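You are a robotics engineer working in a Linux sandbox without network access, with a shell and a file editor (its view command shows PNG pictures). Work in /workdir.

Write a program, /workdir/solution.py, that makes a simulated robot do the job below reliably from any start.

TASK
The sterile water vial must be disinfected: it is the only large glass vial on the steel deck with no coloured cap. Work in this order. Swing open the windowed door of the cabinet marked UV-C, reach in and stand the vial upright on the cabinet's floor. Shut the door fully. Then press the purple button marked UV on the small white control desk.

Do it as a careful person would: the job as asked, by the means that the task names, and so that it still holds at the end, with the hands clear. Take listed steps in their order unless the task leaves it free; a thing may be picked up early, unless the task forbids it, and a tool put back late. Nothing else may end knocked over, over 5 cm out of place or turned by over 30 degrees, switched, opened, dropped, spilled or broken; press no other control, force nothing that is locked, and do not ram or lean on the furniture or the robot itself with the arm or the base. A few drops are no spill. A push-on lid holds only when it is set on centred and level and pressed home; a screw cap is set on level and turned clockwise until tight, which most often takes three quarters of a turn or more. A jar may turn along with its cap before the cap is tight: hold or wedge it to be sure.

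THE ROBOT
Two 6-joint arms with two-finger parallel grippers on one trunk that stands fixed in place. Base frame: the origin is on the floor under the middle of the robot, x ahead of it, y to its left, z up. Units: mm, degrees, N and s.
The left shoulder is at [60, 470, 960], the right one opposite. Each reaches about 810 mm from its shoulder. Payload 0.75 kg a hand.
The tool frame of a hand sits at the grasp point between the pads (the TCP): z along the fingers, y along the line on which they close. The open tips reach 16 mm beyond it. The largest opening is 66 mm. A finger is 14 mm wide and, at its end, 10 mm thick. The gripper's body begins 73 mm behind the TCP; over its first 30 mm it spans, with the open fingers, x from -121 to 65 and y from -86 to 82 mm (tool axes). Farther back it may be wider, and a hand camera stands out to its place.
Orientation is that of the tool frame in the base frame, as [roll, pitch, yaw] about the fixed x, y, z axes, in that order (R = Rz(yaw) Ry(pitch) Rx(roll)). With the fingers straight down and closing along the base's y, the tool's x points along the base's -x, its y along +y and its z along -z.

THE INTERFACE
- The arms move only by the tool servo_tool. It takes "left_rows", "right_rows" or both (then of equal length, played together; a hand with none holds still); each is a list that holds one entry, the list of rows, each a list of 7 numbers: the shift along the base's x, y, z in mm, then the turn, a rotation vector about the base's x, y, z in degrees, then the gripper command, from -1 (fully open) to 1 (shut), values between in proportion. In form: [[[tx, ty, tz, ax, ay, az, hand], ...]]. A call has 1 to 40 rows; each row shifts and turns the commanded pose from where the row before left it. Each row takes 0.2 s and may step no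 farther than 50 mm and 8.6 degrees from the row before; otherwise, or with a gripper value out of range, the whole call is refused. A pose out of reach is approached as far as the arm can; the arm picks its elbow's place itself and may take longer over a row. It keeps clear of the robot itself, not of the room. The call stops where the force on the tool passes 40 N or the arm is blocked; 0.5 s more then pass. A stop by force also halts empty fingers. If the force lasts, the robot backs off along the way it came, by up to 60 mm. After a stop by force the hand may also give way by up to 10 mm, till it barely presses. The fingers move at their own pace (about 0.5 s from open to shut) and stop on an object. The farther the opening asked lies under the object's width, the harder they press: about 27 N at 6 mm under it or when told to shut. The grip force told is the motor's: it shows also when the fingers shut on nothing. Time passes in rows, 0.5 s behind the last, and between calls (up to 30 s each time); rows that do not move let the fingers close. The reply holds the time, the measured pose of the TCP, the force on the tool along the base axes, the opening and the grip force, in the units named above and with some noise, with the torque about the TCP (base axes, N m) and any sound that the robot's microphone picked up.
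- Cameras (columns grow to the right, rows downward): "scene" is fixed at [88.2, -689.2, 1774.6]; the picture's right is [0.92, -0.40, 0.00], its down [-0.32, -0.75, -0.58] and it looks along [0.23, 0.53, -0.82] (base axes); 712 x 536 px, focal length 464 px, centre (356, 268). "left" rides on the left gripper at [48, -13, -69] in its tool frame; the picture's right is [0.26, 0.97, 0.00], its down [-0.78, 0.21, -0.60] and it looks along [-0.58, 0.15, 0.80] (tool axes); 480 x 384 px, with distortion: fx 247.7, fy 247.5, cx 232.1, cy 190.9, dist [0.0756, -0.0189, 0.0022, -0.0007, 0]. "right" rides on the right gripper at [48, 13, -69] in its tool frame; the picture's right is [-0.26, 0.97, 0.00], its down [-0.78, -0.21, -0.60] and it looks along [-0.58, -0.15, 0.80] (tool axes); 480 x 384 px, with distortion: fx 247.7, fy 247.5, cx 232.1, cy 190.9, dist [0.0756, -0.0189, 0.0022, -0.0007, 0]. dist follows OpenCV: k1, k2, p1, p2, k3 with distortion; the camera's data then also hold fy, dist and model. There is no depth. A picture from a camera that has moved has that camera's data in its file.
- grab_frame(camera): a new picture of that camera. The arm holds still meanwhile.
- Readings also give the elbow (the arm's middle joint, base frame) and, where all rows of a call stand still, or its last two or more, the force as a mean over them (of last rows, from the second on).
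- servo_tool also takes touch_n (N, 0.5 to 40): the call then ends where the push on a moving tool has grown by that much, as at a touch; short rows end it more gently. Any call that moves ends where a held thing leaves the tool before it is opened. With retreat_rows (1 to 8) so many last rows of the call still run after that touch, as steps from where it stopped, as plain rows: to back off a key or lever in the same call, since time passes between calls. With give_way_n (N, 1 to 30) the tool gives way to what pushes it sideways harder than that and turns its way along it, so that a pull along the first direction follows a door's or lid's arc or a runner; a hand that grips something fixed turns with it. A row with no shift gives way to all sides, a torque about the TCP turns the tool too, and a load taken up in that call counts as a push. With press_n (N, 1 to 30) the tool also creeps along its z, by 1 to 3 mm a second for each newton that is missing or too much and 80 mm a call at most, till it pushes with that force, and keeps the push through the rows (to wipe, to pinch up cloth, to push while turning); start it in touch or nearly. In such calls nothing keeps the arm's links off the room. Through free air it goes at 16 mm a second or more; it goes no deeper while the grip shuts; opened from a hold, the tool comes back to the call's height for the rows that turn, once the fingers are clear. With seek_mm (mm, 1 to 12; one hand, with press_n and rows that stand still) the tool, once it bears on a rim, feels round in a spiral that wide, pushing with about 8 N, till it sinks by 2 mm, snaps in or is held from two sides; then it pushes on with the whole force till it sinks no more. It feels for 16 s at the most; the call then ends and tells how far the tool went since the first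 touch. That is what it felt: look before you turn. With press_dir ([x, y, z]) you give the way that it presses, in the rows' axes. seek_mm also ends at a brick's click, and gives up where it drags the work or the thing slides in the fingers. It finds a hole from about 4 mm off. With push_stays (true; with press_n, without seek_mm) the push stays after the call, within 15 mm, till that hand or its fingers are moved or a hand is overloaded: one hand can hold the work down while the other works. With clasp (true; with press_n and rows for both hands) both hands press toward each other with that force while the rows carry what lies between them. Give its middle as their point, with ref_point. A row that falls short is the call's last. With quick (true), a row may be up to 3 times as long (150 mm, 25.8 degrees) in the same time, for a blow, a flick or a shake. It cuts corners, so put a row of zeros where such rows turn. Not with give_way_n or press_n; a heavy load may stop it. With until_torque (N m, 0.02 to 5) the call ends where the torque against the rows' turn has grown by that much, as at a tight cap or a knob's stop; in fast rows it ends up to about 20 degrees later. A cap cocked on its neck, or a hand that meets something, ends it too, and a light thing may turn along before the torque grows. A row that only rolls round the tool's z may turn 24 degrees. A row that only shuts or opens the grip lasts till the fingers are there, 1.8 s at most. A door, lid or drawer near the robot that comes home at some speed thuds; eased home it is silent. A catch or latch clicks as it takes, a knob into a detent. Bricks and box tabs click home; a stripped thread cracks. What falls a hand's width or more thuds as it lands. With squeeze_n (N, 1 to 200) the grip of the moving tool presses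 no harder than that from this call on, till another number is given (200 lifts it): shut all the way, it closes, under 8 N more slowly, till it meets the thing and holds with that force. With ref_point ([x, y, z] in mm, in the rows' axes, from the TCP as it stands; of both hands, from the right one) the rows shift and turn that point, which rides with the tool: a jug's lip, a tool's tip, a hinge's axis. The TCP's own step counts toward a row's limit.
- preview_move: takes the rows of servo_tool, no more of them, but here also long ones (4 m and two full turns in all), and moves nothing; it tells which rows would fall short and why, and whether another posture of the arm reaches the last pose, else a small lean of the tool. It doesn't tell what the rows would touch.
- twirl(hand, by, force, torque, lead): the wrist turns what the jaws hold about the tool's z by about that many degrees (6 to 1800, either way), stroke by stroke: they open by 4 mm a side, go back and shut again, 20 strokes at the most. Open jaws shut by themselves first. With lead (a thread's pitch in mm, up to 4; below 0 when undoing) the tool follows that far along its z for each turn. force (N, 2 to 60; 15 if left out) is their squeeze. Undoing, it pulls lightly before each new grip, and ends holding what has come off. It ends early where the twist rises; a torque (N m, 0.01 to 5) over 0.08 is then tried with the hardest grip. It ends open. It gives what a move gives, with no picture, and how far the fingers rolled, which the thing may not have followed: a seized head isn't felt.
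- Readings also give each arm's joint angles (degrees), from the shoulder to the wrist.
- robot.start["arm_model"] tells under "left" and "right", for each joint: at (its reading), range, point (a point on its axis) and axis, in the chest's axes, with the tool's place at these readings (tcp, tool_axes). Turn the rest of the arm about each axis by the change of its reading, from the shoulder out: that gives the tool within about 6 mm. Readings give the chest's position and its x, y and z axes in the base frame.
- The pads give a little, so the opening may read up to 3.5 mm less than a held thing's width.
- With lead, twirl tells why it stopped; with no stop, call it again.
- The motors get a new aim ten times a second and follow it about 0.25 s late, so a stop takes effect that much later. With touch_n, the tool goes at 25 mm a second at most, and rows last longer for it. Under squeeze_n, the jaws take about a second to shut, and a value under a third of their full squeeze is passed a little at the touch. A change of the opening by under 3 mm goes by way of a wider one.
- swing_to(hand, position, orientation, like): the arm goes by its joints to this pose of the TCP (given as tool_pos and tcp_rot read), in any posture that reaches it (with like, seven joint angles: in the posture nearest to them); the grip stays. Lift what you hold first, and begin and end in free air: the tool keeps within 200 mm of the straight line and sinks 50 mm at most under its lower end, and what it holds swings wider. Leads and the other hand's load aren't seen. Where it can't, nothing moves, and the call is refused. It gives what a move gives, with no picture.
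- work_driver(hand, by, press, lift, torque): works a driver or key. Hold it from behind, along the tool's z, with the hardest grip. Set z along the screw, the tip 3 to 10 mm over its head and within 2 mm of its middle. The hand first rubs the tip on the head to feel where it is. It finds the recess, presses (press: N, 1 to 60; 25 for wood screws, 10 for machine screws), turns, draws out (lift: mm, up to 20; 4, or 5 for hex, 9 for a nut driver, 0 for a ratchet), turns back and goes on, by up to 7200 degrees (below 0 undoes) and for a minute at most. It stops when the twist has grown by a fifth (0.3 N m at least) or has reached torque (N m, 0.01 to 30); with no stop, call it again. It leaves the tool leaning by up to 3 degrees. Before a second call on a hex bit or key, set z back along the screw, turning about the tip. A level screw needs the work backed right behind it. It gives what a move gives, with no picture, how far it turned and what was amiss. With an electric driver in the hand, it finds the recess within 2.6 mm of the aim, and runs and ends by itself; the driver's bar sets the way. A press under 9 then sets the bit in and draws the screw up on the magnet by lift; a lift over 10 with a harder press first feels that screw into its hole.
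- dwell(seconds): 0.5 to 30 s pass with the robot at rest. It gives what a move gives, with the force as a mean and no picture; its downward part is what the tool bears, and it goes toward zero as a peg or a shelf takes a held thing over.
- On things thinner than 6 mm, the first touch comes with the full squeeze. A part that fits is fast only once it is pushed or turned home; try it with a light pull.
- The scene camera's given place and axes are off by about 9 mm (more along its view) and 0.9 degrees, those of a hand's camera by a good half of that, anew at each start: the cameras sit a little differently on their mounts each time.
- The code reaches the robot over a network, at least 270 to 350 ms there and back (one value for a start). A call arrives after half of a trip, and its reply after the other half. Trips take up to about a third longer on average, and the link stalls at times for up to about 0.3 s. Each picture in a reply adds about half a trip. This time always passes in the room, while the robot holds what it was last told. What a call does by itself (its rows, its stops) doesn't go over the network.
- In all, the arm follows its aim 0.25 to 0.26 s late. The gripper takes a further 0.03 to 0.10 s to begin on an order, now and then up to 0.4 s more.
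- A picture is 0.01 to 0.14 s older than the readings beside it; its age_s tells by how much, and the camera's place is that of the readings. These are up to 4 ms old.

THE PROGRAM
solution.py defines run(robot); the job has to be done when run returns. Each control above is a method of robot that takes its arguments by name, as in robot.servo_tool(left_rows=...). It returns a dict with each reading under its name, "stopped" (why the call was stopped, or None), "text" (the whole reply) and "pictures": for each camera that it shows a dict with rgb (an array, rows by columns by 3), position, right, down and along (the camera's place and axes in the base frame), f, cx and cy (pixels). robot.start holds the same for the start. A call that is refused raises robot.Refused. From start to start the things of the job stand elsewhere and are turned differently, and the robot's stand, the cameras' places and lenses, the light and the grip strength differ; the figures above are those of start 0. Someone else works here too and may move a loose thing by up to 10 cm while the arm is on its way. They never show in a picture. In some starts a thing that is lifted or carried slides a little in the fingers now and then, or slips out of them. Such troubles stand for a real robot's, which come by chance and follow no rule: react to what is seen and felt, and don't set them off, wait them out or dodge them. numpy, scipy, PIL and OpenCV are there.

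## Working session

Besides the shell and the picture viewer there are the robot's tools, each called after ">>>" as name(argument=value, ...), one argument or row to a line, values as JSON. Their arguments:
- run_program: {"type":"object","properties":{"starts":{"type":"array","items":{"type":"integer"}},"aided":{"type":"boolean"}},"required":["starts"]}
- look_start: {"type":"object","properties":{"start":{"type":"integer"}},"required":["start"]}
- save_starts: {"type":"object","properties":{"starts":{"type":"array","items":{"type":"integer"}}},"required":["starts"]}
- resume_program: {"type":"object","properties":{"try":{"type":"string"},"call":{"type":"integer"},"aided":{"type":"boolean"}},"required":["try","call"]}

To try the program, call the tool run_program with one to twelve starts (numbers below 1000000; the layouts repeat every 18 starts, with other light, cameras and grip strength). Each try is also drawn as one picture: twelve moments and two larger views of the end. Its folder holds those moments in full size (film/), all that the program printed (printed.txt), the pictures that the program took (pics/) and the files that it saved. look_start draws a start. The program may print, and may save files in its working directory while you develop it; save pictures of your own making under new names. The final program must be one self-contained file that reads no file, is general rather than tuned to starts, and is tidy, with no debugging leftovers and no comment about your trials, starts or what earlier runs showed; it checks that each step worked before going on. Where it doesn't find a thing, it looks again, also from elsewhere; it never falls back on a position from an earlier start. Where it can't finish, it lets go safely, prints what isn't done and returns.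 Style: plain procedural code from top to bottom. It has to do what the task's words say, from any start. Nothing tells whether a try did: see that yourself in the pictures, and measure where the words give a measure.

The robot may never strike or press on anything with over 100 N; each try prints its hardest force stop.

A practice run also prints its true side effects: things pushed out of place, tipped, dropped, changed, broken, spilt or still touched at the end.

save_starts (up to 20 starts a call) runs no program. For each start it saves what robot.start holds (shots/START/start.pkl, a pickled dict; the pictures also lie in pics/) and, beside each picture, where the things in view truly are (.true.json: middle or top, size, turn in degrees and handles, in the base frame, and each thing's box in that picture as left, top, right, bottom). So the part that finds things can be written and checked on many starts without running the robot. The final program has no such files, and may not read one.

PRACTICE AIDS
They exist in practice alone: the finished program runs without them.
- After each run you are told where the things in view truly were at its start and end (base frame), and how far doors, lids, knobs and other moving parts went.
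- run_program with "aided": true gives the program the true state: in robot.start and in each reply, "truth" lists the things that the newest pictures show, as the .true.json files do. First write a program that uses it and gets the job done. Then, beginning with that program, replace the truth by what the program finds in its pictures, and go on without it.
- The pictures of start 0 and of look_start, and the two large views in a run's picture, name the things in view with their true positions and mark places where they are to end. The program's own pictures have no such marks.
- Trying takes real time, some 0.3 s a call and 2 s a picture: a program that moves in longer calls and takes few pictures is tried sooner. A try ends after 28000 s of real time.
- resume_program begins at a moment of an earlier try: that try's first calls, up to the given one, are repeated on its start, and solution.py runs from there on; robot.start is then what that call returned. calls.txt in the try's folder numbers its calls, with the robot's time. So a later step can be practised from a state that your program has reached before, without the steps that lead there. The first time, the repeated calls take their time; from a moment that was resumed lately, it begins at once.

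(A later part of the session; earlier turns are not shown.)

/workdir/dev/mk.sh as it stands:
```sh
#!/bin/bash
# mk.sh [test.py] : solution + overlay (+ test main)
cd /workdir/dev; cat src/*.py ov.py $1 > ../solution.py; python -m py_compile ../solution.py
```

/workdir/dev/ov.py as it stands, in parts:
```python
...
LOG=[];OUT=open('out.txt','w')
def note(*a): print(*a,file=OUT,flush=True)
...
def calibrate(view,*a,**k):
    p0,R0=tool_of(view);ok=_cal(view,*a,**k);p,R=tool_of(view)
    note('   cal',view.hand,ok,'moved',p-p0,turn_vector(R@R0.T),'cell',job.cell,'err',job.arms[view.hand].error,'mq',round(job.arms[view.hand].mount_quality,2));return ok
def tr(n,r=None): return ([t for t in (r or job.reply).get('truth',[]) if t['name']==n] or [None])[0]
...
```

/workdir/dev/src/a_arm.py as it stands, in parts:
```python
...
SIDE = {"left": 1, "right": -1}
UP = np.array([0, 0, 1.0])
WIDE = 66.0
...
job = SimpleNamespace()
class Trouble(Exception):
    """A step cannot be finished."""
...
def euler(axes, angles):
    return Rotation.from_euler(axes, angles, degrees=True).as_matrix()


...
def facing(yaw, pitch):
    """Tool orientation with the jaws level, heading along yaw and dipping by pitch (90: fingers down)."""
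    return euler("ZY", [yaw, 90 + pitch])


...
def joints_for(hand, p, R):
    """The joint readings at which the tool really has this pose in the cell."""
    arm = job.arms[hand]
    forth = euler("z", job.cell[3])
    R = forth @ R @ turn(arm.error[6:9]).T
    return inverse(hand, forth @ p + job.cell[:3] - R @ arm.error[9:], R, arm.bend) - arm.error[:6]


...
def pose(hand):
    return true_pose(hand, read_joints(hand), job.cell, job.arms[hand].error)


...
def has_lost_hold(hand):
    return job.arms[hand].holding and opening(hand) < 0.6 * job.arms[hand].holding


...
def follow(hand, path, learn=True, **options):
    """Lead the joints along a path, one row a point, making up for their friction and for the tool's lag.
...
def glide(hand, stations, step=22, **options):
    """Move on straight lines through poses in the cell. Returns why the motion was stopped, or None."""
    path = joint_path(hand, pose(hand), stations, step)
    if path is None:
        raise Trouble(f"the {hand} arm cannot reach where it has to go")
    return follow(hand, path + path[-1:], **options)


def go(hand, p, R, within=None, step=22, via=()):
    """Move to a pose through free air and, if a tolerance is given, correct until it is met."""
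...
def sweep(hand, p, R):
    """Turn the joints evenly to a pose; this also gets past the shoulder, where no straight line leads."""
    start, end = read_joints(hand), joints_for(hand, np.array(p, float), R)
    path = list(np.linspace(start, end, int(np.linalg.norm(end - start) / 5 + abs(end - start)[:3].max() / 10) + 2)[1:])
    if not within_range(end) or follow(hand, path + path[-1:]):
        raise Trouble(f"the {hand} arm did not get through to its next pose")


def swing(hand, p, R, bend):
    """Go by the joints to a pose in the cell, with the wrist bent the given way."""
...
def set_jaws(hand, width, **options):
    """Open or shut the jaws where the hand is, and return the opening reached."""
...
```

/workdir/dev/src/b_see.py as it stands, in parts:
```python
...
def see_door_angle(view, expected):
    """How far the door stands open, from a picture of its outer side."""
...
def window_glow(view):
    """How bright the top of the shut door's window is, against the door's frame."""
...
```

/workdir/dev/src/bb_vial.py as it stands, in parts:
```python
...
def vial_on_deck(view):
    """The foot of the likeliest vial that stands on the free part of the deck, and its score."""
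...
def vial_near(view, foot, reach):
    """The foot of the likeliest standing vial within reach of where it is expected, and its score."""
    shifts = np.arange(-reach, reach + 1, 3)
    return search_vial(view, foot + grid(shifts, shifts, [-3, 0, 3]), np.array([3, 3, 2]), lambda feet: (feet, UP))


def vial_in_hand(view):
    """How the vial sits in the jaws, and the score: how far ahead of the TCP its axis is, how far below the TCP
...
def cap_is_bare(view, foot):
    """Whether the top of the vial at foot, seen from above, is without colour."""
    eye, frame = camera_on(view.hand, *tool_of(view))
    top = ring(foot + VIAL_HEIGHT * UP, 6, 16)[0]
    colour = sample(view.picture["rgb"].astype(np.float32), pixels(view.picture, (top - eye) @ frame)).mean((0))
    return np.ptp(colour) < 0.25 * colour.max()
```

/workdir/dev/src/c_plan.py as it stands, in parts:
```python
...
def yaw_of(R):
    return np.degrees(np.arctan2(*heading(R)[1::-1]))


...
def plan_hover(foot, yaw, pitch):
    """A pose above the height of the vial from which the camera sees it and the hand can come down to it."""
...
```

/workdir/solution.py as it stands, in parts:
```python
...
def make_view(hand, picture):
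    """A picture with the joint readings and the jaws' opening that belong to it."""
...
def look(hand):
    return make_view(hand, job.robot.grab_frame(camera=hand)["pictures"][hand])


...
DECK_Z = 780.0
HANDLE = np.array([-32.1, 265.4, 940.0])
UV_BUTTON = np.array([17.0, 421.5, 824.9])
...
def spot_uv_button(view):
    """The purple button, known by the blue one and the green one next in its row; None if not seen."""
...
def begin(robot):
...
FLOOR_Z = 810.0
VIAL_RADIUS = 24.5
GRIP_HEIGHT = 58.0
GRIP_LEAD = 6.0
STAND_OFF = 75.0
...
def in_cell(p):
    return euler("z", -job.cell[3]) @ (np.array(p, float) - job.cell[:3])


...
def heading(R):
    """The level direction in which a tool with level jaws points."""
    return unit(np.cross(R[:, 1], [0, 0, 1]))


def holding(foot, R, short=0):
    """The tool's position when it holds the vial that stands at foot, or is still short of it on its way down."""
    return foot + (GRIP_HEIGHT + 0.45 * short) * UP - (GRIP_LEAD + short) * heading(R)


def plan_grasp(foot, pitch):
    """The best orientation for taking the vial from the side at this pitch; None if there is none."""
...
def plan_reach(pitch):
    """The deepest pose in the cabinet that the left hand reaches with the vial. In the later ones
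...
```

```bash
cd /workdir/dev; python - <<'E'
s=open('src/a_arm.py').read()
s=s.replace("int(np.linalg.norm(end - start) / 5 + abs(end - start)[:3].max() / 10) + 2)","int(np.linalg.norm(end - start) / 4) + 2)")
open('src/a_arm.py','w').write(s)
E
cat > src/d_job.py <<'E'
# ---------------------------------------------------------------- the cell and the door

LOOKOUT = np.array([-200.0, 440, 1090]), facing(0, 80)
LEVEL_REST = np.array([-150.0, 440, 1050]), facing(0, 10)
RIGHT_REST = np.array([-220.0, 100, 1030]), facing(30, 30)
DOOR_WIDE = 80.0
DOOR_SWEEP = 335.0


def find_cell():
    """Find the desk by its buttons, then take the measure of the cell with the left hand's camera."""
    view = make_view("left", job.robot.start["pictures"]["left"])
    lookouts = [(300, 300, 1120), (300, 100, 1120), (300, 500, 1120), (250, 250, 1180)]
    while (button := spot_uv_button(view)) is None:
        if not lookouts:
            raise Trouble("the control desk was not found")
        go("left", lookouts.pop(0), facing(0, 85))
        view = look("left")
    job.cell[:2] = (button - UV_BUTTON)[:2]
    calibrate(view)
    seen = 0
    for p, yaw, pitch in (((-200, 420, 1090), 0, 80), ((-200, 330, 1040), -20, 50), ((-160, 250, 1000), -15, 45)):
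        go("left", p, facing(yaw, pitch))
        seen += calibrate(look("left"))
    if seen < 2:
        raise Trouble("the cabinet was not recognised")
    go("left", *LOOKOUT)


def face_door():
    """Bring the right hand before the door and take the measure of that arm."""
    make_view("right", job.robot.start["pictures"]["right"])
    go("right", in_cell((310, -400, 1100)), facing(15, 90))
    look("right")
    swing("right", in_cell((330, -200, 1100)), facing(45, 1), -1)
    seen = 0
    for p, yaw, pitch in (((-200, 150, 1050), 25, 35), ((-170, 210, 980), 20, 30), ((-200, 190, 1020), 20, 40)):
        go("right", p, facing(yaw, pitch))
        seen += calibrate(look("right"))
    if seen < 2:
        raise Trouble("the right hand's camera did not find the door")
    go("right", *RIGHT_REST)


def at_handle(angle, back=4):
    """The right hand's pose at the handle of the door when that stands at the given angle."""
    R = facing(angle + 20, 10)
    return euler("z", angle) @ HANDLE - back * R[:, 2], R


def hand_angle():
    """The angle of the door whose handle lies in the right hand."""
    p, R = pose("right")
    x, y, _ = p + 4 * R[:, 2]
    return np.degrees(np.arctan2(HANDLE[0], HANDLE[1]) - np.arctan2(x, y))


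def take_handle(angle):
    for attempt in range(3):
        set_jaws("right", 44)
        go("right", *at_handle(angle, 60), within=4)
        if attempt or angle:
            angle = max(0, see_door_angle(look("right"), angle))
        go("right", *at_handle(angle, 25), within=3, step=12)
        go("right", *at_handle(angle), within=2.5, step=8)
        if 5 < set_jaws("right", 0) < 14:
            return
    raise Trouble("the door's handle could not be gripped")


def leave_handle():
    angle = hand_angle()
    set_jaws("right", 44)
    go("right", *at_handle(angle, 70), step=12)
    set_jaws("right", WIDE)


def swing_door(goal, step):
    """Lead the door along its arc; where that is stopped, go on more slowly, with a new grip if need be."""
    for _ in range(3):
        angles = np.linspace(hand_angle(), goal, int(abs(goal - hand_angle()) / 3) + 2)[1:]
        stopped = glide("right", [at_handle(angle) for angle in angles], step, learn=False)
        if has_lost_hold("right"):
            take_handle(hand_angle())
        elif not stopped or abs(hand_angle() - goal) < 1:
            return
        step /= 2
    raise Trouble("the door does not move freely")


def open_door():
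    take_handle(0)
    job.door_open = True
    swing_door(5, 8)
    swing_door(DOOR_WIDE, 20)
    if hand_angle() < DOOR_WIDE - 8:
        raise Trouble("the door did not open far enough")


def shut_door():
    """Ease the door home, let go of it, and see that it stays there."""
    swing_door(5, 20)
    for overshoot in (0, 0.5, 1):
        swing_door(-overshoot, 5)
        leave_handle()
        go("right", *RIGHT_REST)
        go("left", (-170, 400, 1040), facing(-25, 60))
        view = look("left")
        calibrate(view, None)
        angle = see_door_angle(view, 0)
        go("left", *LOOKOUT)
        if angle < 1:
            job.door_open = False
            return
        take_handle(angle)
    raise Trouble("the door does not stay shut")


# ---------------------------------------------------------------- the vial

def rest_left(bend):
    """Bring the left hand, which is clear of the vial, to rest with its fingers down (1) or level (-1)."""
    arm = job.arms["left"]
    if arm.bend > 0:
        go("left", *LOOKOUT)
    else:
        p, R = pose("left")
        if p[2] < 930:
            go("left", [min(p[0], -60), p[1], 950], R, step=15)
        sweep("left", *LEVEL_REST)
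    if arm.bend != bend:
        swing("left", *(LOOKOUT if bend > 0 else LEVEL_REST), bend)


def find_vial():
    """Look for the vial from above, then from close by. Returns where its foot stands."""
    rest_left(1)
    for x, y, pitch in ((-200, 440, 90), (-170, 600, 90), (-230, 290, 90), (-260, 470, 100), (-170, 720, 90),
                        (-260, 620, 100), (-200, 360, 70)):
        go("left", (x, y, 1090), facing(0, pitch))
        foot, score = vial_on_deck(look("left"))
        if score > 0.35:
            go("left", (min(foot[0] - 15, -140), max(foot[1], 240), 995), facing(0, 85))
            view = look("left")
            foot, score = vial_on_deck(view)
            if score > 0.5 and cap_is_bare(view, foot):
                return foot
    raise Trouble("no vial without a coloured cap was seen standing on the deck")


def close_in(foot):
    """Bring the jaws round the vial, looking at it at each stage. False if it is not where it was."""
    yaw, pitch = plan_grasp(foot)
    R = facing(yaw, pitch)
    sweep("left", *plan_hover(foot, yaw, pitch))
    seen, score = vial_near(look("left"), foot, 60)
    if score < 0.35 or np.linalg.norm(seen - foot) > 18:
        return False
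    for short in (STAND_OFF, 35, 0):
        go("left", holding(foot, R, short), R, within=2.5, step=12 if short > 50 else 8)
        seen, score = vial_near(look("left"), foot, 30)
        if score < 0.33 or np.linalg.norm(seen - foot) > 14:
            return False
        foot = foot + 0.7 * (seen - foot)
    job.grip = np.array([GRIP_LEAD, GRIP_HEIGHT, pitch])
    return True


def take_vial():
    """Find the vial, grip it from the side and lift it off the deck."""
    for _ in range(4):
        foot = find_vial()
        rest_left(-1)
        go("left", (-170, 400, 1010), facing(-10, 45))
        calibrate(look("left"), None)
        go("left", (-170, 400, 1010), facing(-10, 20))
        if close_in(foot):
            if abs(set_jaws("left", 0) - 2 * VIAL_RADIUS) < 5:
                p, R = pose("left")
                job.grip[1] = p[2] - DECK_Z
                go("left", p + 15 * UP, R, step=6)
                return
            set_jaws("left", WIDE)
    raise Trouble("the vial could not be gripped")


def check_grip():
    """See how the vial sits in the jaws now. True if that is still a sound grip."""
    if has_lost_hold("left"):
        raise Trouble("the vial slipped out of the fingers")
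    grip, score = vial_in_hand(look("left"))
    if score > 0.4:
        job.grip = grip
    lead, height, pitch = job.grip
    return -6 < lead < 16 and height < 71 and 10 < pitch < 40


def set_down(p, yaw, floor):
    """Lower the vial onto the floor below p until that bears it, and open the jaws."""
    _, height, pitch = job.grip
    p, R = np.r_[p[:2], floor + height], facing(yaw, pitch)
    go("left", p + 9 * UP, R, within=3, step=8)
    for sink in range(-4, 29, 4):
        stopped = follow("left", [joints_for("left", p - sink * UP, R)] * 3, learn=False)
        above = pose("left")[0][2] - p[2]
        if stopped or above + sink > (7 if above < 4 else 18):
            break
    follow("left", [joints_for("left", p + (above - 3) * UP, R)] * 3, learn=False)
    set_jaws("left", WIDE)


def move_vial_aside():
    """Take the vial out of the door's way."""
    take_vial()
    p, R = pose("left")
    aside = np.array([min(p[0], -90), 450, p[2]])
    go("left", aside, R, step=15, via=[(aside * [1, 0, 1] + p * [0, 1, 0], R)])
    check_grip()
    set_down(aside, yaw_of(R), DECK_Z)


def doorway(p, R):
    """Where the way into the cabinet that ends at this pose begins."""
    return p - heading(R) * (p[0] + 50) / heading(R)[0]


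def carry_in():
    """Carry the vial over the sill and set it down in the cabinet. If it has slid too far in the jaws
    before that, it is set back on the deck."""
    start, R = pose("left")
    if check_grip():
        goal, ahead = plan_reach(*job.grip[1:])
        before = doorway(goal, ahead) + [-20, 30, 0]
        go("left", np.r_[before[:2], start[2]], ahead, step=18, via=[(np.r_[min(start[0], -80), start[1:]], R)])
        go("left", doorway(goal, ahead) + 15 * UP, ahead, within=3, step=12)
        if check_grip():
            goal, ahead = plan_reach(*job.grip[1:])
            go("left", doorway(goal, ahead) + 15 * UP, ahead, within=3, step=8)
            go("left", goal + 12 * UP - 25 * heading(ahead), ahead, within=3, step=10)
            check_grip()
            return set_down(goal, yaw_of(ahead), FLOOR_Z)
        go("left", before + 15 * UP + [-30, 0, 0], ahead, step=12)
    p, R = pose("left")
    set_down(p, yaw_of(R), DECK_Z)


def vial_in_cabinet():
    """Draw the open hand back to the doorway and look. Returns where the vial stands inside, or None."""
    goal, R = plan_reach(GRIP_HEIGHT, 20)
    go("left", doorway(goal, R) + 15 * UP, R, step=10)
    view = look("left")
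    foot, score = vial_near(view, np.array([80, 175, FLOOR_Z]), 60)
    return foot if score > 0.45 else None


def push_deeper(foot):
    """Slide the standing vial away from the sill with the fingertips, low down so that it does not tip."""
    goal, R = plan_reach(29, 20)
    goal = goal + R[:, 1] * ((foot - goal) @ R[:, 1])
    while joints_for("left", goal, R)[1] > 68:
        goal = goal - heading(R)
    behind = foot + 29 * UP - 55 * heading(R)
    set_jaws("left", 22)
    go("left", behind, R, within=3, step=8)
    go("left", goal, R, step=5)
    go("left", behind, R, step=8)
    set_jaws("left", WIDE)


def stand_vial_inside():
    for _ in range(4):
        try:
            take_vial()
            carry_in()
        except Trouble:
            if not has_lost_hold("left"):
                raise
            set_jaws("left", WIDE)
        if pose("left")[0][0] < -20:
            continue
        foot = vial_in_cabinet()
        if foot is not None and foot[0] < 65:
            push_deeper(foot)
            foot = vial_in_cabinet()
        if foot is not None and foot[0] > 45:
            go("left", (-130, 330, 980), facing(-5, 20))
            return rest_left(1)
    raise Trouble("the vial kept slipping in the fingers")


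# ---------------------------------------------------------------- the button

def press_uv():
    """Press the purple button with the shut fingertips until it clicks, and see that the lamps come on."""
    dark = window_glow(look("right"))
    R = facing(0, 65)
    touch = UV_BUTTON + 2 * UP - R @ [9, 0, 16]
    for _ in range(3):
        go("left", touch + [-70, 0, 110], R)
        calibrate(look("left"))
        set_jaws("left", 0)
        go("left", touch + 35 * UP, R, within=3)
        go("left", touch + 10 * UP, R, within=1.5, step=6)
        clicks = job.clicks
        for depth in range(-3, 16, 3):
            if follow("left", [joints_for("left", touch - depth * UP, R)] * 2, learn=False) or job.clicks > clicks:
                break
        go("left", touch + 35 * UP, R, step=10)
        set_jaws("left", WIDE)
        go("left", *LOOKOUT)
        if window_glow(look("right")) > 1.4 * dark:
            return
    raise Trouble("the lamps did not come on")


# ---------------------------------------------------------------- the job

def let_go():
    """Set down the vial if it is held, open both hands and draw them back."""
    for hand in SIDE:
        try:
            p, R = pose(hand)
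            if hand == "right" and job.arms[hand].holding:
                leave_handle()
            elif job.arms[hand].holding and not has_lost_hold(hand):
                set_down(p, yaw_of(R), FLOOR_Z if p[0] > 15 else DECK_Z)
            set_jaws(hand, WIDE)
            if hand == "left" and p[2] < 930:
                go(hand, p - 60 * heading(R) + 25 * UP, R, step=10)
        except (Trouble, job.robot.Refused) as trouble:
            print(f"The {hand} hand could not be drawn back: {trouble}")


def clear_doorway():
    for _ in range(3):
        if np.hypot(*find_vial()[:2]) > DOOR_SWEEP:
            return rest_left(1)
        move_vial_aside()
    raise Trouble("the vial stands in the door's way")


def run(robot):
    begin(robot)
    steps = [("find the cabinet", find_cell), ("find its door", face_door), ("find the vial", clear_doorway),
             ("open the door", open_door), ("stand the vial inside", stand_vial_inside),
             ("shut the door", shut_door), ("press the UV button", press_uv)]
    for done, (_, step) in enumerate(steps):
        try:
            step()
        except (Trouble, robot.Refused) as trouble:
            print(f"Stopped: {trouble}. Not done: {', '.join(name for name, _ in steps[done:])}.")
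            return let_go()
    print("The vial stands in the cabinet, the door is shut and the UV lamps are on.")
E
cat >> ov.py <<'E'
def _truth():
    for e in LOG[::-1]:
        if e[0]=='grab_frame':
            t=tr('sterile water vial',e[2]);d=tr('ultraviolet cabinet door',job.robot.start)
            if not t or not d: return ''
            return 'TRUE',np.array([t['centre'][0]-d['pivot'][0],t['centre'][1]-d['pivot'][1],t['foot_top_z'][0]]),'tilt',t.get('tilt')
def _wrap(n):
    f=globals()[n]
    def g(*a,**k):
        r=f(*a,**k);note('  >',n,*([np.round(x,2) for x in r] if isinstance(r,tuple) else [r if r is None else np.round(r,2)]),*(_truth() if 'vial' in n else ''));return r
    globals()[n]=g
for _n in('vial_on_deck','vial_near','vial_in_hand','cap_is_bare','see_door_angle','window_glow','plan_grasp'): _wrap(_n)
E
./mk.sh; wc ../solution.py; sed -n 1,3p o.sh
```

```text
 1247  7118 55020 ../solution.py
#!/bin/bash
# o.sh [dir] [from]
D=${1:-$(ls -d /workdir/runs/* | tail -1)}; cut -c1-260 $D/out.txt | sed 's/<glide<follow//; s/<go<glide//; s/  */ /g; s/\[ /[/g' | grep -v '^[0-9]* grab_frame' | tail -n +${2:-1}
```

>>> run_program(
  starts=[3,5],
  aided=true,
)

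```text
start 3: the program crashed; ended at 43 s after 24 calls; force stops 0; side effects: none; picture: runs/013_start3/film.png
truly, at the start (base frame, mm): ultraviolet cabinet door middle [500.0, 15.0, 930.0], turned to 0.0 degrees (shut 0.0, open 120.0); sterile water vial middle [376.0, 460.0, 833.0], turned 132.0 degrees; ultraviolet start button middle [511.0, 287.0, 822.0], slid to -0.0 (shut 0.0, open 4.0); label print button middle [511.0, 246.0, 822.0], slid to -0.0 (shut 0.0, open 4.0); carousel index button middle [511.0, 327.0, 822.0], slid to -0.0 (shut 0.0, open 4.0); right mixer button middle [511.0, 368.0, 822.0], slid to -0.0 (shut 0.0, open 4.0); left mixer button middle [511.0, 409.0, 822.0], slid to -0.0 (shut 0.0, open 4.0); mix time dial middle [573.0, 310.0, 828.0], turned to -60.0 degrees (shut -60.0, open 60.0); spray bottle trigger middle [695.0, 310.0, 960.0], turned to -0.0 degrees (shut 0.0, open 20.0); cell power switch middle [583.0, 400.0, 838.0], turned to 22.0 degrees (shut -22.0, open 22.0); flip cap middle [553.0, 532.0, 893.0], turned -96.0 degrees; spray bottle middle [700.0, 280.0, 892.0], turned -80.0 degrees
truly, at the end (base frame, mm): ultraviolet cabinet door middle [500.0, 15.0, 930.0], turned to 0.0 degrees (shut 0.0, open 120.0); sterile water vial middle [376.0, 460.0, 833.0], turned 132.0 degrees; ultraviolet start button middle [511.0, 287.0, 822.0], slid to -0.0 (shut 0.0, open 4.0); flip cap middle [553.0, 532.0, 893.0], turned -96.0 degrees; left mixer button middle [511.0, 409.0, 822.0], slid to -0.0 (shut 0.0, open 4.0); right mixer button middle [511.0, 368.0, 822.0], slid to -0.0 (shut 0.0, open 4.0); carousel index button middle [511.0, 327.0, 822.0], slid to -0.0 (shut 0.0, open 4.0); large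 meropenem vial middle [553.0, 532.0, 837.0], turned -96.0 degrees; flip cap middle [564.0, 600.0, 893.0], turned -111.0 degrees; cell power switch middle [583.0, 400.0, 838.0], turned to 22.0 degrees (shut -22.0, open 22.0); large ampicillin vial middle [564.0, 600.0, 837.0], turned -111.0 degrees; flip cap middle [563.0, 668.0, 893.0], turned -89.0 degrees; mix time dial middle [573.0, 310.0, 828.0], turned to -60.0 degrees (shut -60.0, open 60.0); label print button middle [511.0, 246.0, 822.0], slid to -0.0 (shut 0.0, open 4.0); steel vial tray middle [550.0, 600.0, 789.0], turned -89.0 degrees; large vancomycin vial middle [563.0, 668.0, 837.0], turned -89.0 degrees
truly, parts that move: ultraviolet cabinet door turns from 0 (shut) to 120 (open) degrees: 0 at the start, 0 to 0 on the way, 0 at the end; ultraviolet start button slides from 0 (shut) to 4 (open) mm: -0 at the start, -0 to -0 on the way, -0 at the end; label print button slides from 0 (shut) to 4 (open) mm: -0 at the start, -0 to -0 on the way, -0 at the end; carousel index button slides from 0 (shut) to 4 (open) mm: -0 at the start, -0 to -0 on the way, -0 at the end; right mixer button slides from 0 (shut) to 4 (open) mm: -0 at the start, -0 to -0 on the way, -0 at the end; left mixer button slides from 0 (shut) to 4 (open) mm: -0 at the start, -0 to -0 on the way, -0 at the end; mix time dial turns from -60 (shut) to 60 (open) degrees: -60 at the start, -60 to -60 on the way, -60 at the end; spray bottle trigger turns from 0 (shut) to 20 (open) degrees: -0 at the start, -0 to -0 on the way, -0 at the end
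Traceback (most recent call last):
numpy._core._exceptions._UFuncOutputCastingError: Cannot cast ufunc 'multiply' output from dtype('float64') to dtype('bool') with casting rule 'same_kind'

During handling of the above exception, another exception occurred:

Traceback (most recent call last):
  File "solution.py", line 1234, in run
    try: (globals().get('main') or _run)(spy)
         ~~~~~~~~~~~~~~~~~~~~~~~~~~~~~~~^^^^^
  File "solution.py", line 1197, in run
    step()
    ~~~~^^
  File "solution.py", line 1184, in clear_doorway
    if np.hypot(*find_vial()[:2]) > DOOR_SWEEP:
                 ~~~~~~~~~^^
  File "solution.py", line 994, in find_vial
    if score > 0.5 and cap_is_bare(view, foot):
                       ~~~~~~~~~~~^^^^^^^^^^^^
  File "solution.py", line 1245, in g
    r=f(*a,**k);note('  >',n,*([np.round(x,2) for x in r] if isinstance(r,tuple) else [r if r is None else np.round(r,2)]),*(_truth() if 'vial' in n else ''));return r
                                                                                                           ~~~~~~~~^^^^^
numpy._core._exceptions._UFuncOutputCastingError: Cannot cast ufunc 'multiply' output from dtype('float64') to dtype('bool') with casting rule 'same_kind'

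start 5: the program crashed; ended at 39 s after 22 calls; force stops 0; side effects: none; picture: runs/013_start5/film.png
truly, at the start (base frame, mm): ultraviolet cabinet door middle [500.0, -35.0, 930.0], turned to 0.0 degrees (shut 0.0, open 120.0); sterile water vial middle [337.0, 431.0, 833.0], turned -79.0 degrees; ultraviolet start button middle [511.0, 236.0, 822.0], slid to -0.0 (shut 0.0, open 4.0); label print button middle [511.0, 196.0, 822.0], slid to -0.0 (shut 0.0, open 4.0); carousel index button middle [511.0, 277.0, 822.0], slid to -0.0 (shut 0.0, open 4.0); right mixer button middle [511.0, 318.0, 822.0], slid to -0.0 (shut 0.0, open 4.0); left mixer button middle [511.0, 359.0, 822.0], slid to -0.0 (shut 0.0, open 4.0); mix time dial middle [573.0, 260.0, 828.0], turned to -60.0 degrees (shut -60.0, open 60.0); cell power switch middle [583.0, 350.0, 838.0], turned to 22.0 degrees (shut -22.0, open 22.0); spray bottle trigger middle [695.0, 260.0, 960.0], turned to -0.0 degrees (shut 0.0, open 20.0); flip cap middle [553.0, 482.0, 893.0], turned -96.0 degrees
truly, at the end (base frame, mm): ultraviolet cabinet door middle [500.0, -35.0, 930.0], turned to 0.0 degrees (shut 0.0, open 120.0); sterile water vial middle [337.0, 431.0, 833.0], turned -79.0 degrees; ultraviolet start button middle [511.0, 236.0, 822.0], slid to -0.0 (shut 0.0, open 4.0); flip cap middle [553.0, 482.0, 893.0], turned -96.0 degrees; left mixer button middle [511.0, 359.0, 822.0], slid to -0.0 (shut 0.0, open 4.0); right mixer button middle [511.0, 318.0, 822.0], slid to -0.0 (shut 0.0, open 4.0); flip cap middle [564.0, 550.0, 893.0], turned -111.0 degrees; large meropenem vial middle [553.0, 482.0, 837.0], turned -96.0 degrees; carousel index button middle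 [511.0, 277.0, 822.0], slid to -0.0 (shut 0.0, open 4.0); cell power switch middle [583.0, 350.0, 838.0], turned to 22.0 degrees (shut -22.0, open 22.0); large ampicillin vial middle [564.0, 550.0, 837.0], turned -111.0 degrees; flip cap middle [563.0, 618.0, 893.0], turned -89.0 degrees; steel vial tray middle [550.0, 550.0, 789.0], turned -89.0 degrees; mix time dial middle [573.0, 260.0, 828.0], turned to -60.0 degrees (shut -60.0, open 60.0); label print button middle [511.0, 196.0, 822.0], slid to -0.0 (shut 0.0, open 4.0); large vancomycin vial middle [563.0, 618.0, 837.0], turned -89.0 degrees
truly, parts that move: ultraviolet cabinet door turns from 0 (shut) to 120 (open) degrees: 0 at the start, 0 to 0 on the way, 0 at the end; ultraviolet start button slides from 0 (shut) to 4 (open) mm: -0 at the start, -0 to -0 on the way, -0 at the end; label print button slides from 0 (shut) to 4 (open) mm: -0 at the start, -0 to -0 on the way, -0 at the end; carousel index button slides from 0 (shut) to 4 (open) mm: -0 at the start, -0 to -0 on the way, -0 at the end; right mixer button slides from 0 (shut) to 4 (open) mm: -0 at the start, -0 to -0 on the way, -0 at the end; left mixer button slides from 0 (shut) to 4 (open) mm: -0 at the start, -0 to -0 on the way, -0 at the end; mix time dial turns from -60 (shut) to 60 (open) degrees: -60 at the start, -60 to -60 on the way, -60 at the end; cell power switch turns from -22 (shut) to 22 (open) degrees: 22 at the start, 22 to 22 on the way, 22 at the end
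Traceback (most recent call last):
numpy._core._exceptions._UFuncOutputCastingError: Cannot cast ufunc 'multiply' output from dtype('float64') to dtype('bool') with casting rule 'same_kind'

During handling of the above exception, another exception occurred:

Traceback (most recent call last):
  File "solution.py", line 1234, in run
    try: (globals().get('main') or _run)(spy)
         ~~~~~~~~~~~~~~~~~~~~~~~~~~~~~~~^^^^^
  File "solution.py", line 1197, in run
    step()
    ~~~~^^
  File "solution.py", line 1184, in clear_doorway
    if np.hypot(*find_vial()[:2]) > DOOR_SWEEP:
                 ~~~~~~~~~^^
  File "solution.py", line 994, in find_vial
    if score > 0.5 and cap_is_bare(view, foot):
                       ~~~~~~~~~~~^^^^^^^^^^^^
  File "solution.py", line 1245, in g
    r=f(*a,**k);note('  >',n,*([np.round(x,2) for x in r] if isinstance(r,tuple) else [r if r is None else np.round(r,2)]),*(_truth() if 'vial' in n else ''));return r
                                                                                                           ~~~~~~~~^^^^^
numpy._core._exceptions._UFuncOutputCastingError: Cannot cast ufunc 'multiply' output from dtype('float64') to dtype('bool') with casting rule 'same_kind'
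```

```bash
cd /workdir/dev; sed -i 's/np.round(r,2)\])/np.round(r*1.0,2)])/' ov.py; ./mk.sh; wc -l src/*
```

```text
  220 src/a_arm.py
  366 src/b_see.py
  144 src/bb_vial.py
  118 src/c_plan.py
  353 src/d_job.py
 1201 total
```

>>> run_program(
  starts=[3,5],
  aided=true,
)

```text
start 3: the program ran to its end; ended at 241 s after 122 calls; force stops 0; side effects: none; picture: runs/014_start3/film.png
truly, at the start (base frame, mm): ultraviolet cabinet door middle [500.0, 15.0, 930.0], turned to 0.0 degrees (shut 0.0, open 120.0); sterile water vial middle [376.0, 460.0, 833.0], turned 132.0 degrees; ultraviolet start button middle [511.0, 287.0, 822.0], slid to -0.0 (shut 0.0, open 4.0); label print button middle [511.0, 246.0, 822.0], slid to -0.0 (shut 0.0, open 4.0); carousel index button middle [511.0, 327.0, 822.0], slid to -0.0 (shut 0.0, open 4.0); right mixer button middle [511.0, 368.0, 822.0], slid to -0.0 (shut 0.0, open 4.0); left mixer button middle [511.0, 409.0, 822.0], slid to -0.0 (shut 0.0, open 4.0); mix time dial middle [573.0, 310.0, 828.0], turned to -60.0 degrees (shut -60.0, open 60.0); spray bottle trigger middle [695.0, 310.0, 960.0], turned to -0.0 degrees (shut 0.0, open 20.0); cell power switch middle [583.0, 400.0, 838.0], turned to 22.0 degrees (shut -22.0, open 22.0); flip cap middle [553.0, 532.0, 893.0], turned -96.0 degrees; spray bottle middle [700.0, 280.0, 892.0], turned -80.0 degrees
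truly, at the end (base frame, mm): ultraviolet cabinet door middle [500.0, 15.0, 930.0], turned to -0.0 degrees (shut 0.0, open 120.0); ultraviolet start button middle [511.0, 287.0, 822.0], slid to -0.0 (shut 0.0, open 4.0); carousel index button middle [511.0, 327.0, 822.0], slid to -0.0 (shut 0.0, open 4.0); label print button middle [511.0, 246.0, 822.0], slid to -0.0 (shut 0.0, open 4.0); right mixer button middle [511.0, 368.0, 822.0], slid to -0.0 (shut 0.0, open 4.0); left mixer button middle [511.0, 409.0, 822.0], slid to -0.0 (shut 0.0, open 4.0); mix time dial middle [573.0, 310.0, 828.0], turned to -60.0 degrees (shut -60.0, open 60.0); cell power switch middle [583.0, 400.0, 838.0], turned to 22.0 degrees (shut -22.0, open 22.0); flip cap middle [553.0, 532.0, 893.0], turned -96.0 degrees; spray bottle trigger middle [695.0, 310.0, 960.0], turned to -0.0 degrees (shut 0.0, open 20.0); large meropenem vial middle [553.0, 532.0, 837.0], turned -96.0 degrees; flip cap middle [564.0, 600.0, 893.0], turned -111.0 degrees
truly, parts that move: ultraviolet cabinet door turns from 0 (shut) to 120 (open) degrees: 0 at the start, 0 to 81.1 on the way, -0 at the end; ultraviolet start button slides from 0 (shut) to 4 (open) mm: -0 at the start, -0 to 3.2 on the way, -0 at the end; label print button slides from 0 (shut) to 4 (open) mm: -0 at the start, -0 to -0 on the way, -0 at the end; carousel index button slides from 0 (shut) to 4 (open) mm: -0 at the start, -0 to -0 on the way, -0 at the end; right mixer button slides from 0 (shut) to 4 (open) mm: -0 at the start, -0 to -0 on the way, -0 at the end; left mixer button slides from 0 (shut) to 4 (open) mm: -0 at the start, -0 to -0 on the way, -0 at the end; mix time dial turns from -60 (shut) to 60 (open) degrees: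 -60 at the start, -60 to -60 on the way, -60 at the end; spray bottle trigger turns from 0 (shut) to 20 (open) degrees: -0 at the start, -0 to -0 on the way, -0 at the end
The vial stands in the cabinet, the door is shut and the UV lamps are on.

start 5: the program ran to its end; ended at 162 s after 83 calls; force stops 0; side effects: none; picture: runs/014_start5/film.png
truly, at the start (base frame, mm): ultraviolet cabinet door middle [500.0, -35.0, 930.0], turned to 0.0 degrees (shut 0.0, open 120.0); sterile water vial middle [337.0, 431.0, 833.0], turned -79.0 degrees; ultraviolet start button middle [511.0, 236.0, 822.0], slid to -0.0 (shut 0.0, open 4.0); label print button middle [511.0, 196.0, 822.0], slid to -0.0 (shut 0.0, open 4.0); carousel index button middle [511.0, 277.0, 822.0], slid to -0.0 (shut 0.0, open 4.0); right mixer button middle [511.0, 318.0, 822.0], slid to -0.0 (shut 0.0, open 4.0); left mixer button middle [511.0, 359.0, 822.0], slid to -0.0 (shut 0.0, open 4.0); mix time dial middle [573.0, 260.0, 828.0], turned to -60.0 degrees (shut -60.0, open 60.0); cell power switch middle [583.0, 350.0, 838.0], turned to 22.0 degrees (shut -22.0, open 22.0); spray bottle trigger middle [695.0, 260.0, 960.0], turned to -0.0 degrees (shut 0.0, open 20.0); flip cap middle [553.0, 482.0, 893.0], turned -96.0 degrees
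truly, at the end (base frame, mm): ultraviolet cabinet door middle [347.0, -155.0, 930.0], turned to 80.8 degrees (shut 0.0, open 120.0); sterile water vial middle [337.0, 431.0, 833.0], turned -79.0 degrees; ultraviolet start button middle [511.0, 236.0, 822.0], slid to -0.0 (shut 0.0, open 4.0); carousel index button middle [511.0, 277.0, 822.0], slid to -0.0 (shut 0.0, open 4.0); label print button middle [511.0, 196.0, 822.0], slid to -0.0 (shut 0.0, open 4.0); right mixer button middle [511.0, 318.0, 822.0], slid to -0.0 (shut 0.0, open 4.0); left mixer button middle [511.0, 359.0, 822.0], slid to -0.0 (shut 0.0, open 4.0); mix time dial middle [573.0, 260.0, 828.0], turned to -60.0 degrees (shut -60.0, open 60.0); cell power switch middle [583.0, 350.0, 838.0], turned to 22.0 degrees (shut -22.0, open 22.0); flip cap middle [553.0, 482.0, 893.0], turned -96.0 degrees; spray bottle trigger middle [695.0, 260.0, 960.0], turned to -0.0 degrees (shut 0.0, open 20.0); large meropenem vial middle [553.0, 482.0, 837.0], turned -96.0 degrees; flip cap middle [564.0, 550.0, 893.0], turned -111.0 degrees
truly, parts that move: ultraviolet cabinet door turns from 0 (shut) to 120 (open) degrees: 0 at the start, 0 to 81 on the way, 80.8 at the end; ultraviolet start button slides from 0 (shut) to 4 (open) mm: -0 at the start, -0 to -0 on the way, -0 at the end; label print button slides from 0 (shut) to 4 (open) mm: -0 at the start, -0 to -0 on the way, -0 at the end; carousel index button slides from 0 (shut) to 4 (open) mm: -0 at the start, -0 to -0 on the way, -0 at the end; right mixer button slides from 0 (shut) to 4 (open) mm: -0 at the start, -0 to -0 on the way, -0 at the end; left mixer button slides from 0 (shut) to 4 (open) mm: -0 at the start, -0 to -0 on the way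, -0 at the end; mix time dial turns from -60 (shut) to 60 (open) degrees: -60 at the start, -60 to -60 on the way, -60 at the end; cell power switch turns from -22 (shut) to 22 (open) degrees: 22 at the start, 22 to 22 on the way, 22 at the end
Stopped: row 1 steps farther than a row can; nothing moved. Not done: stand the vial inside, shut the door, press the UV button.
```

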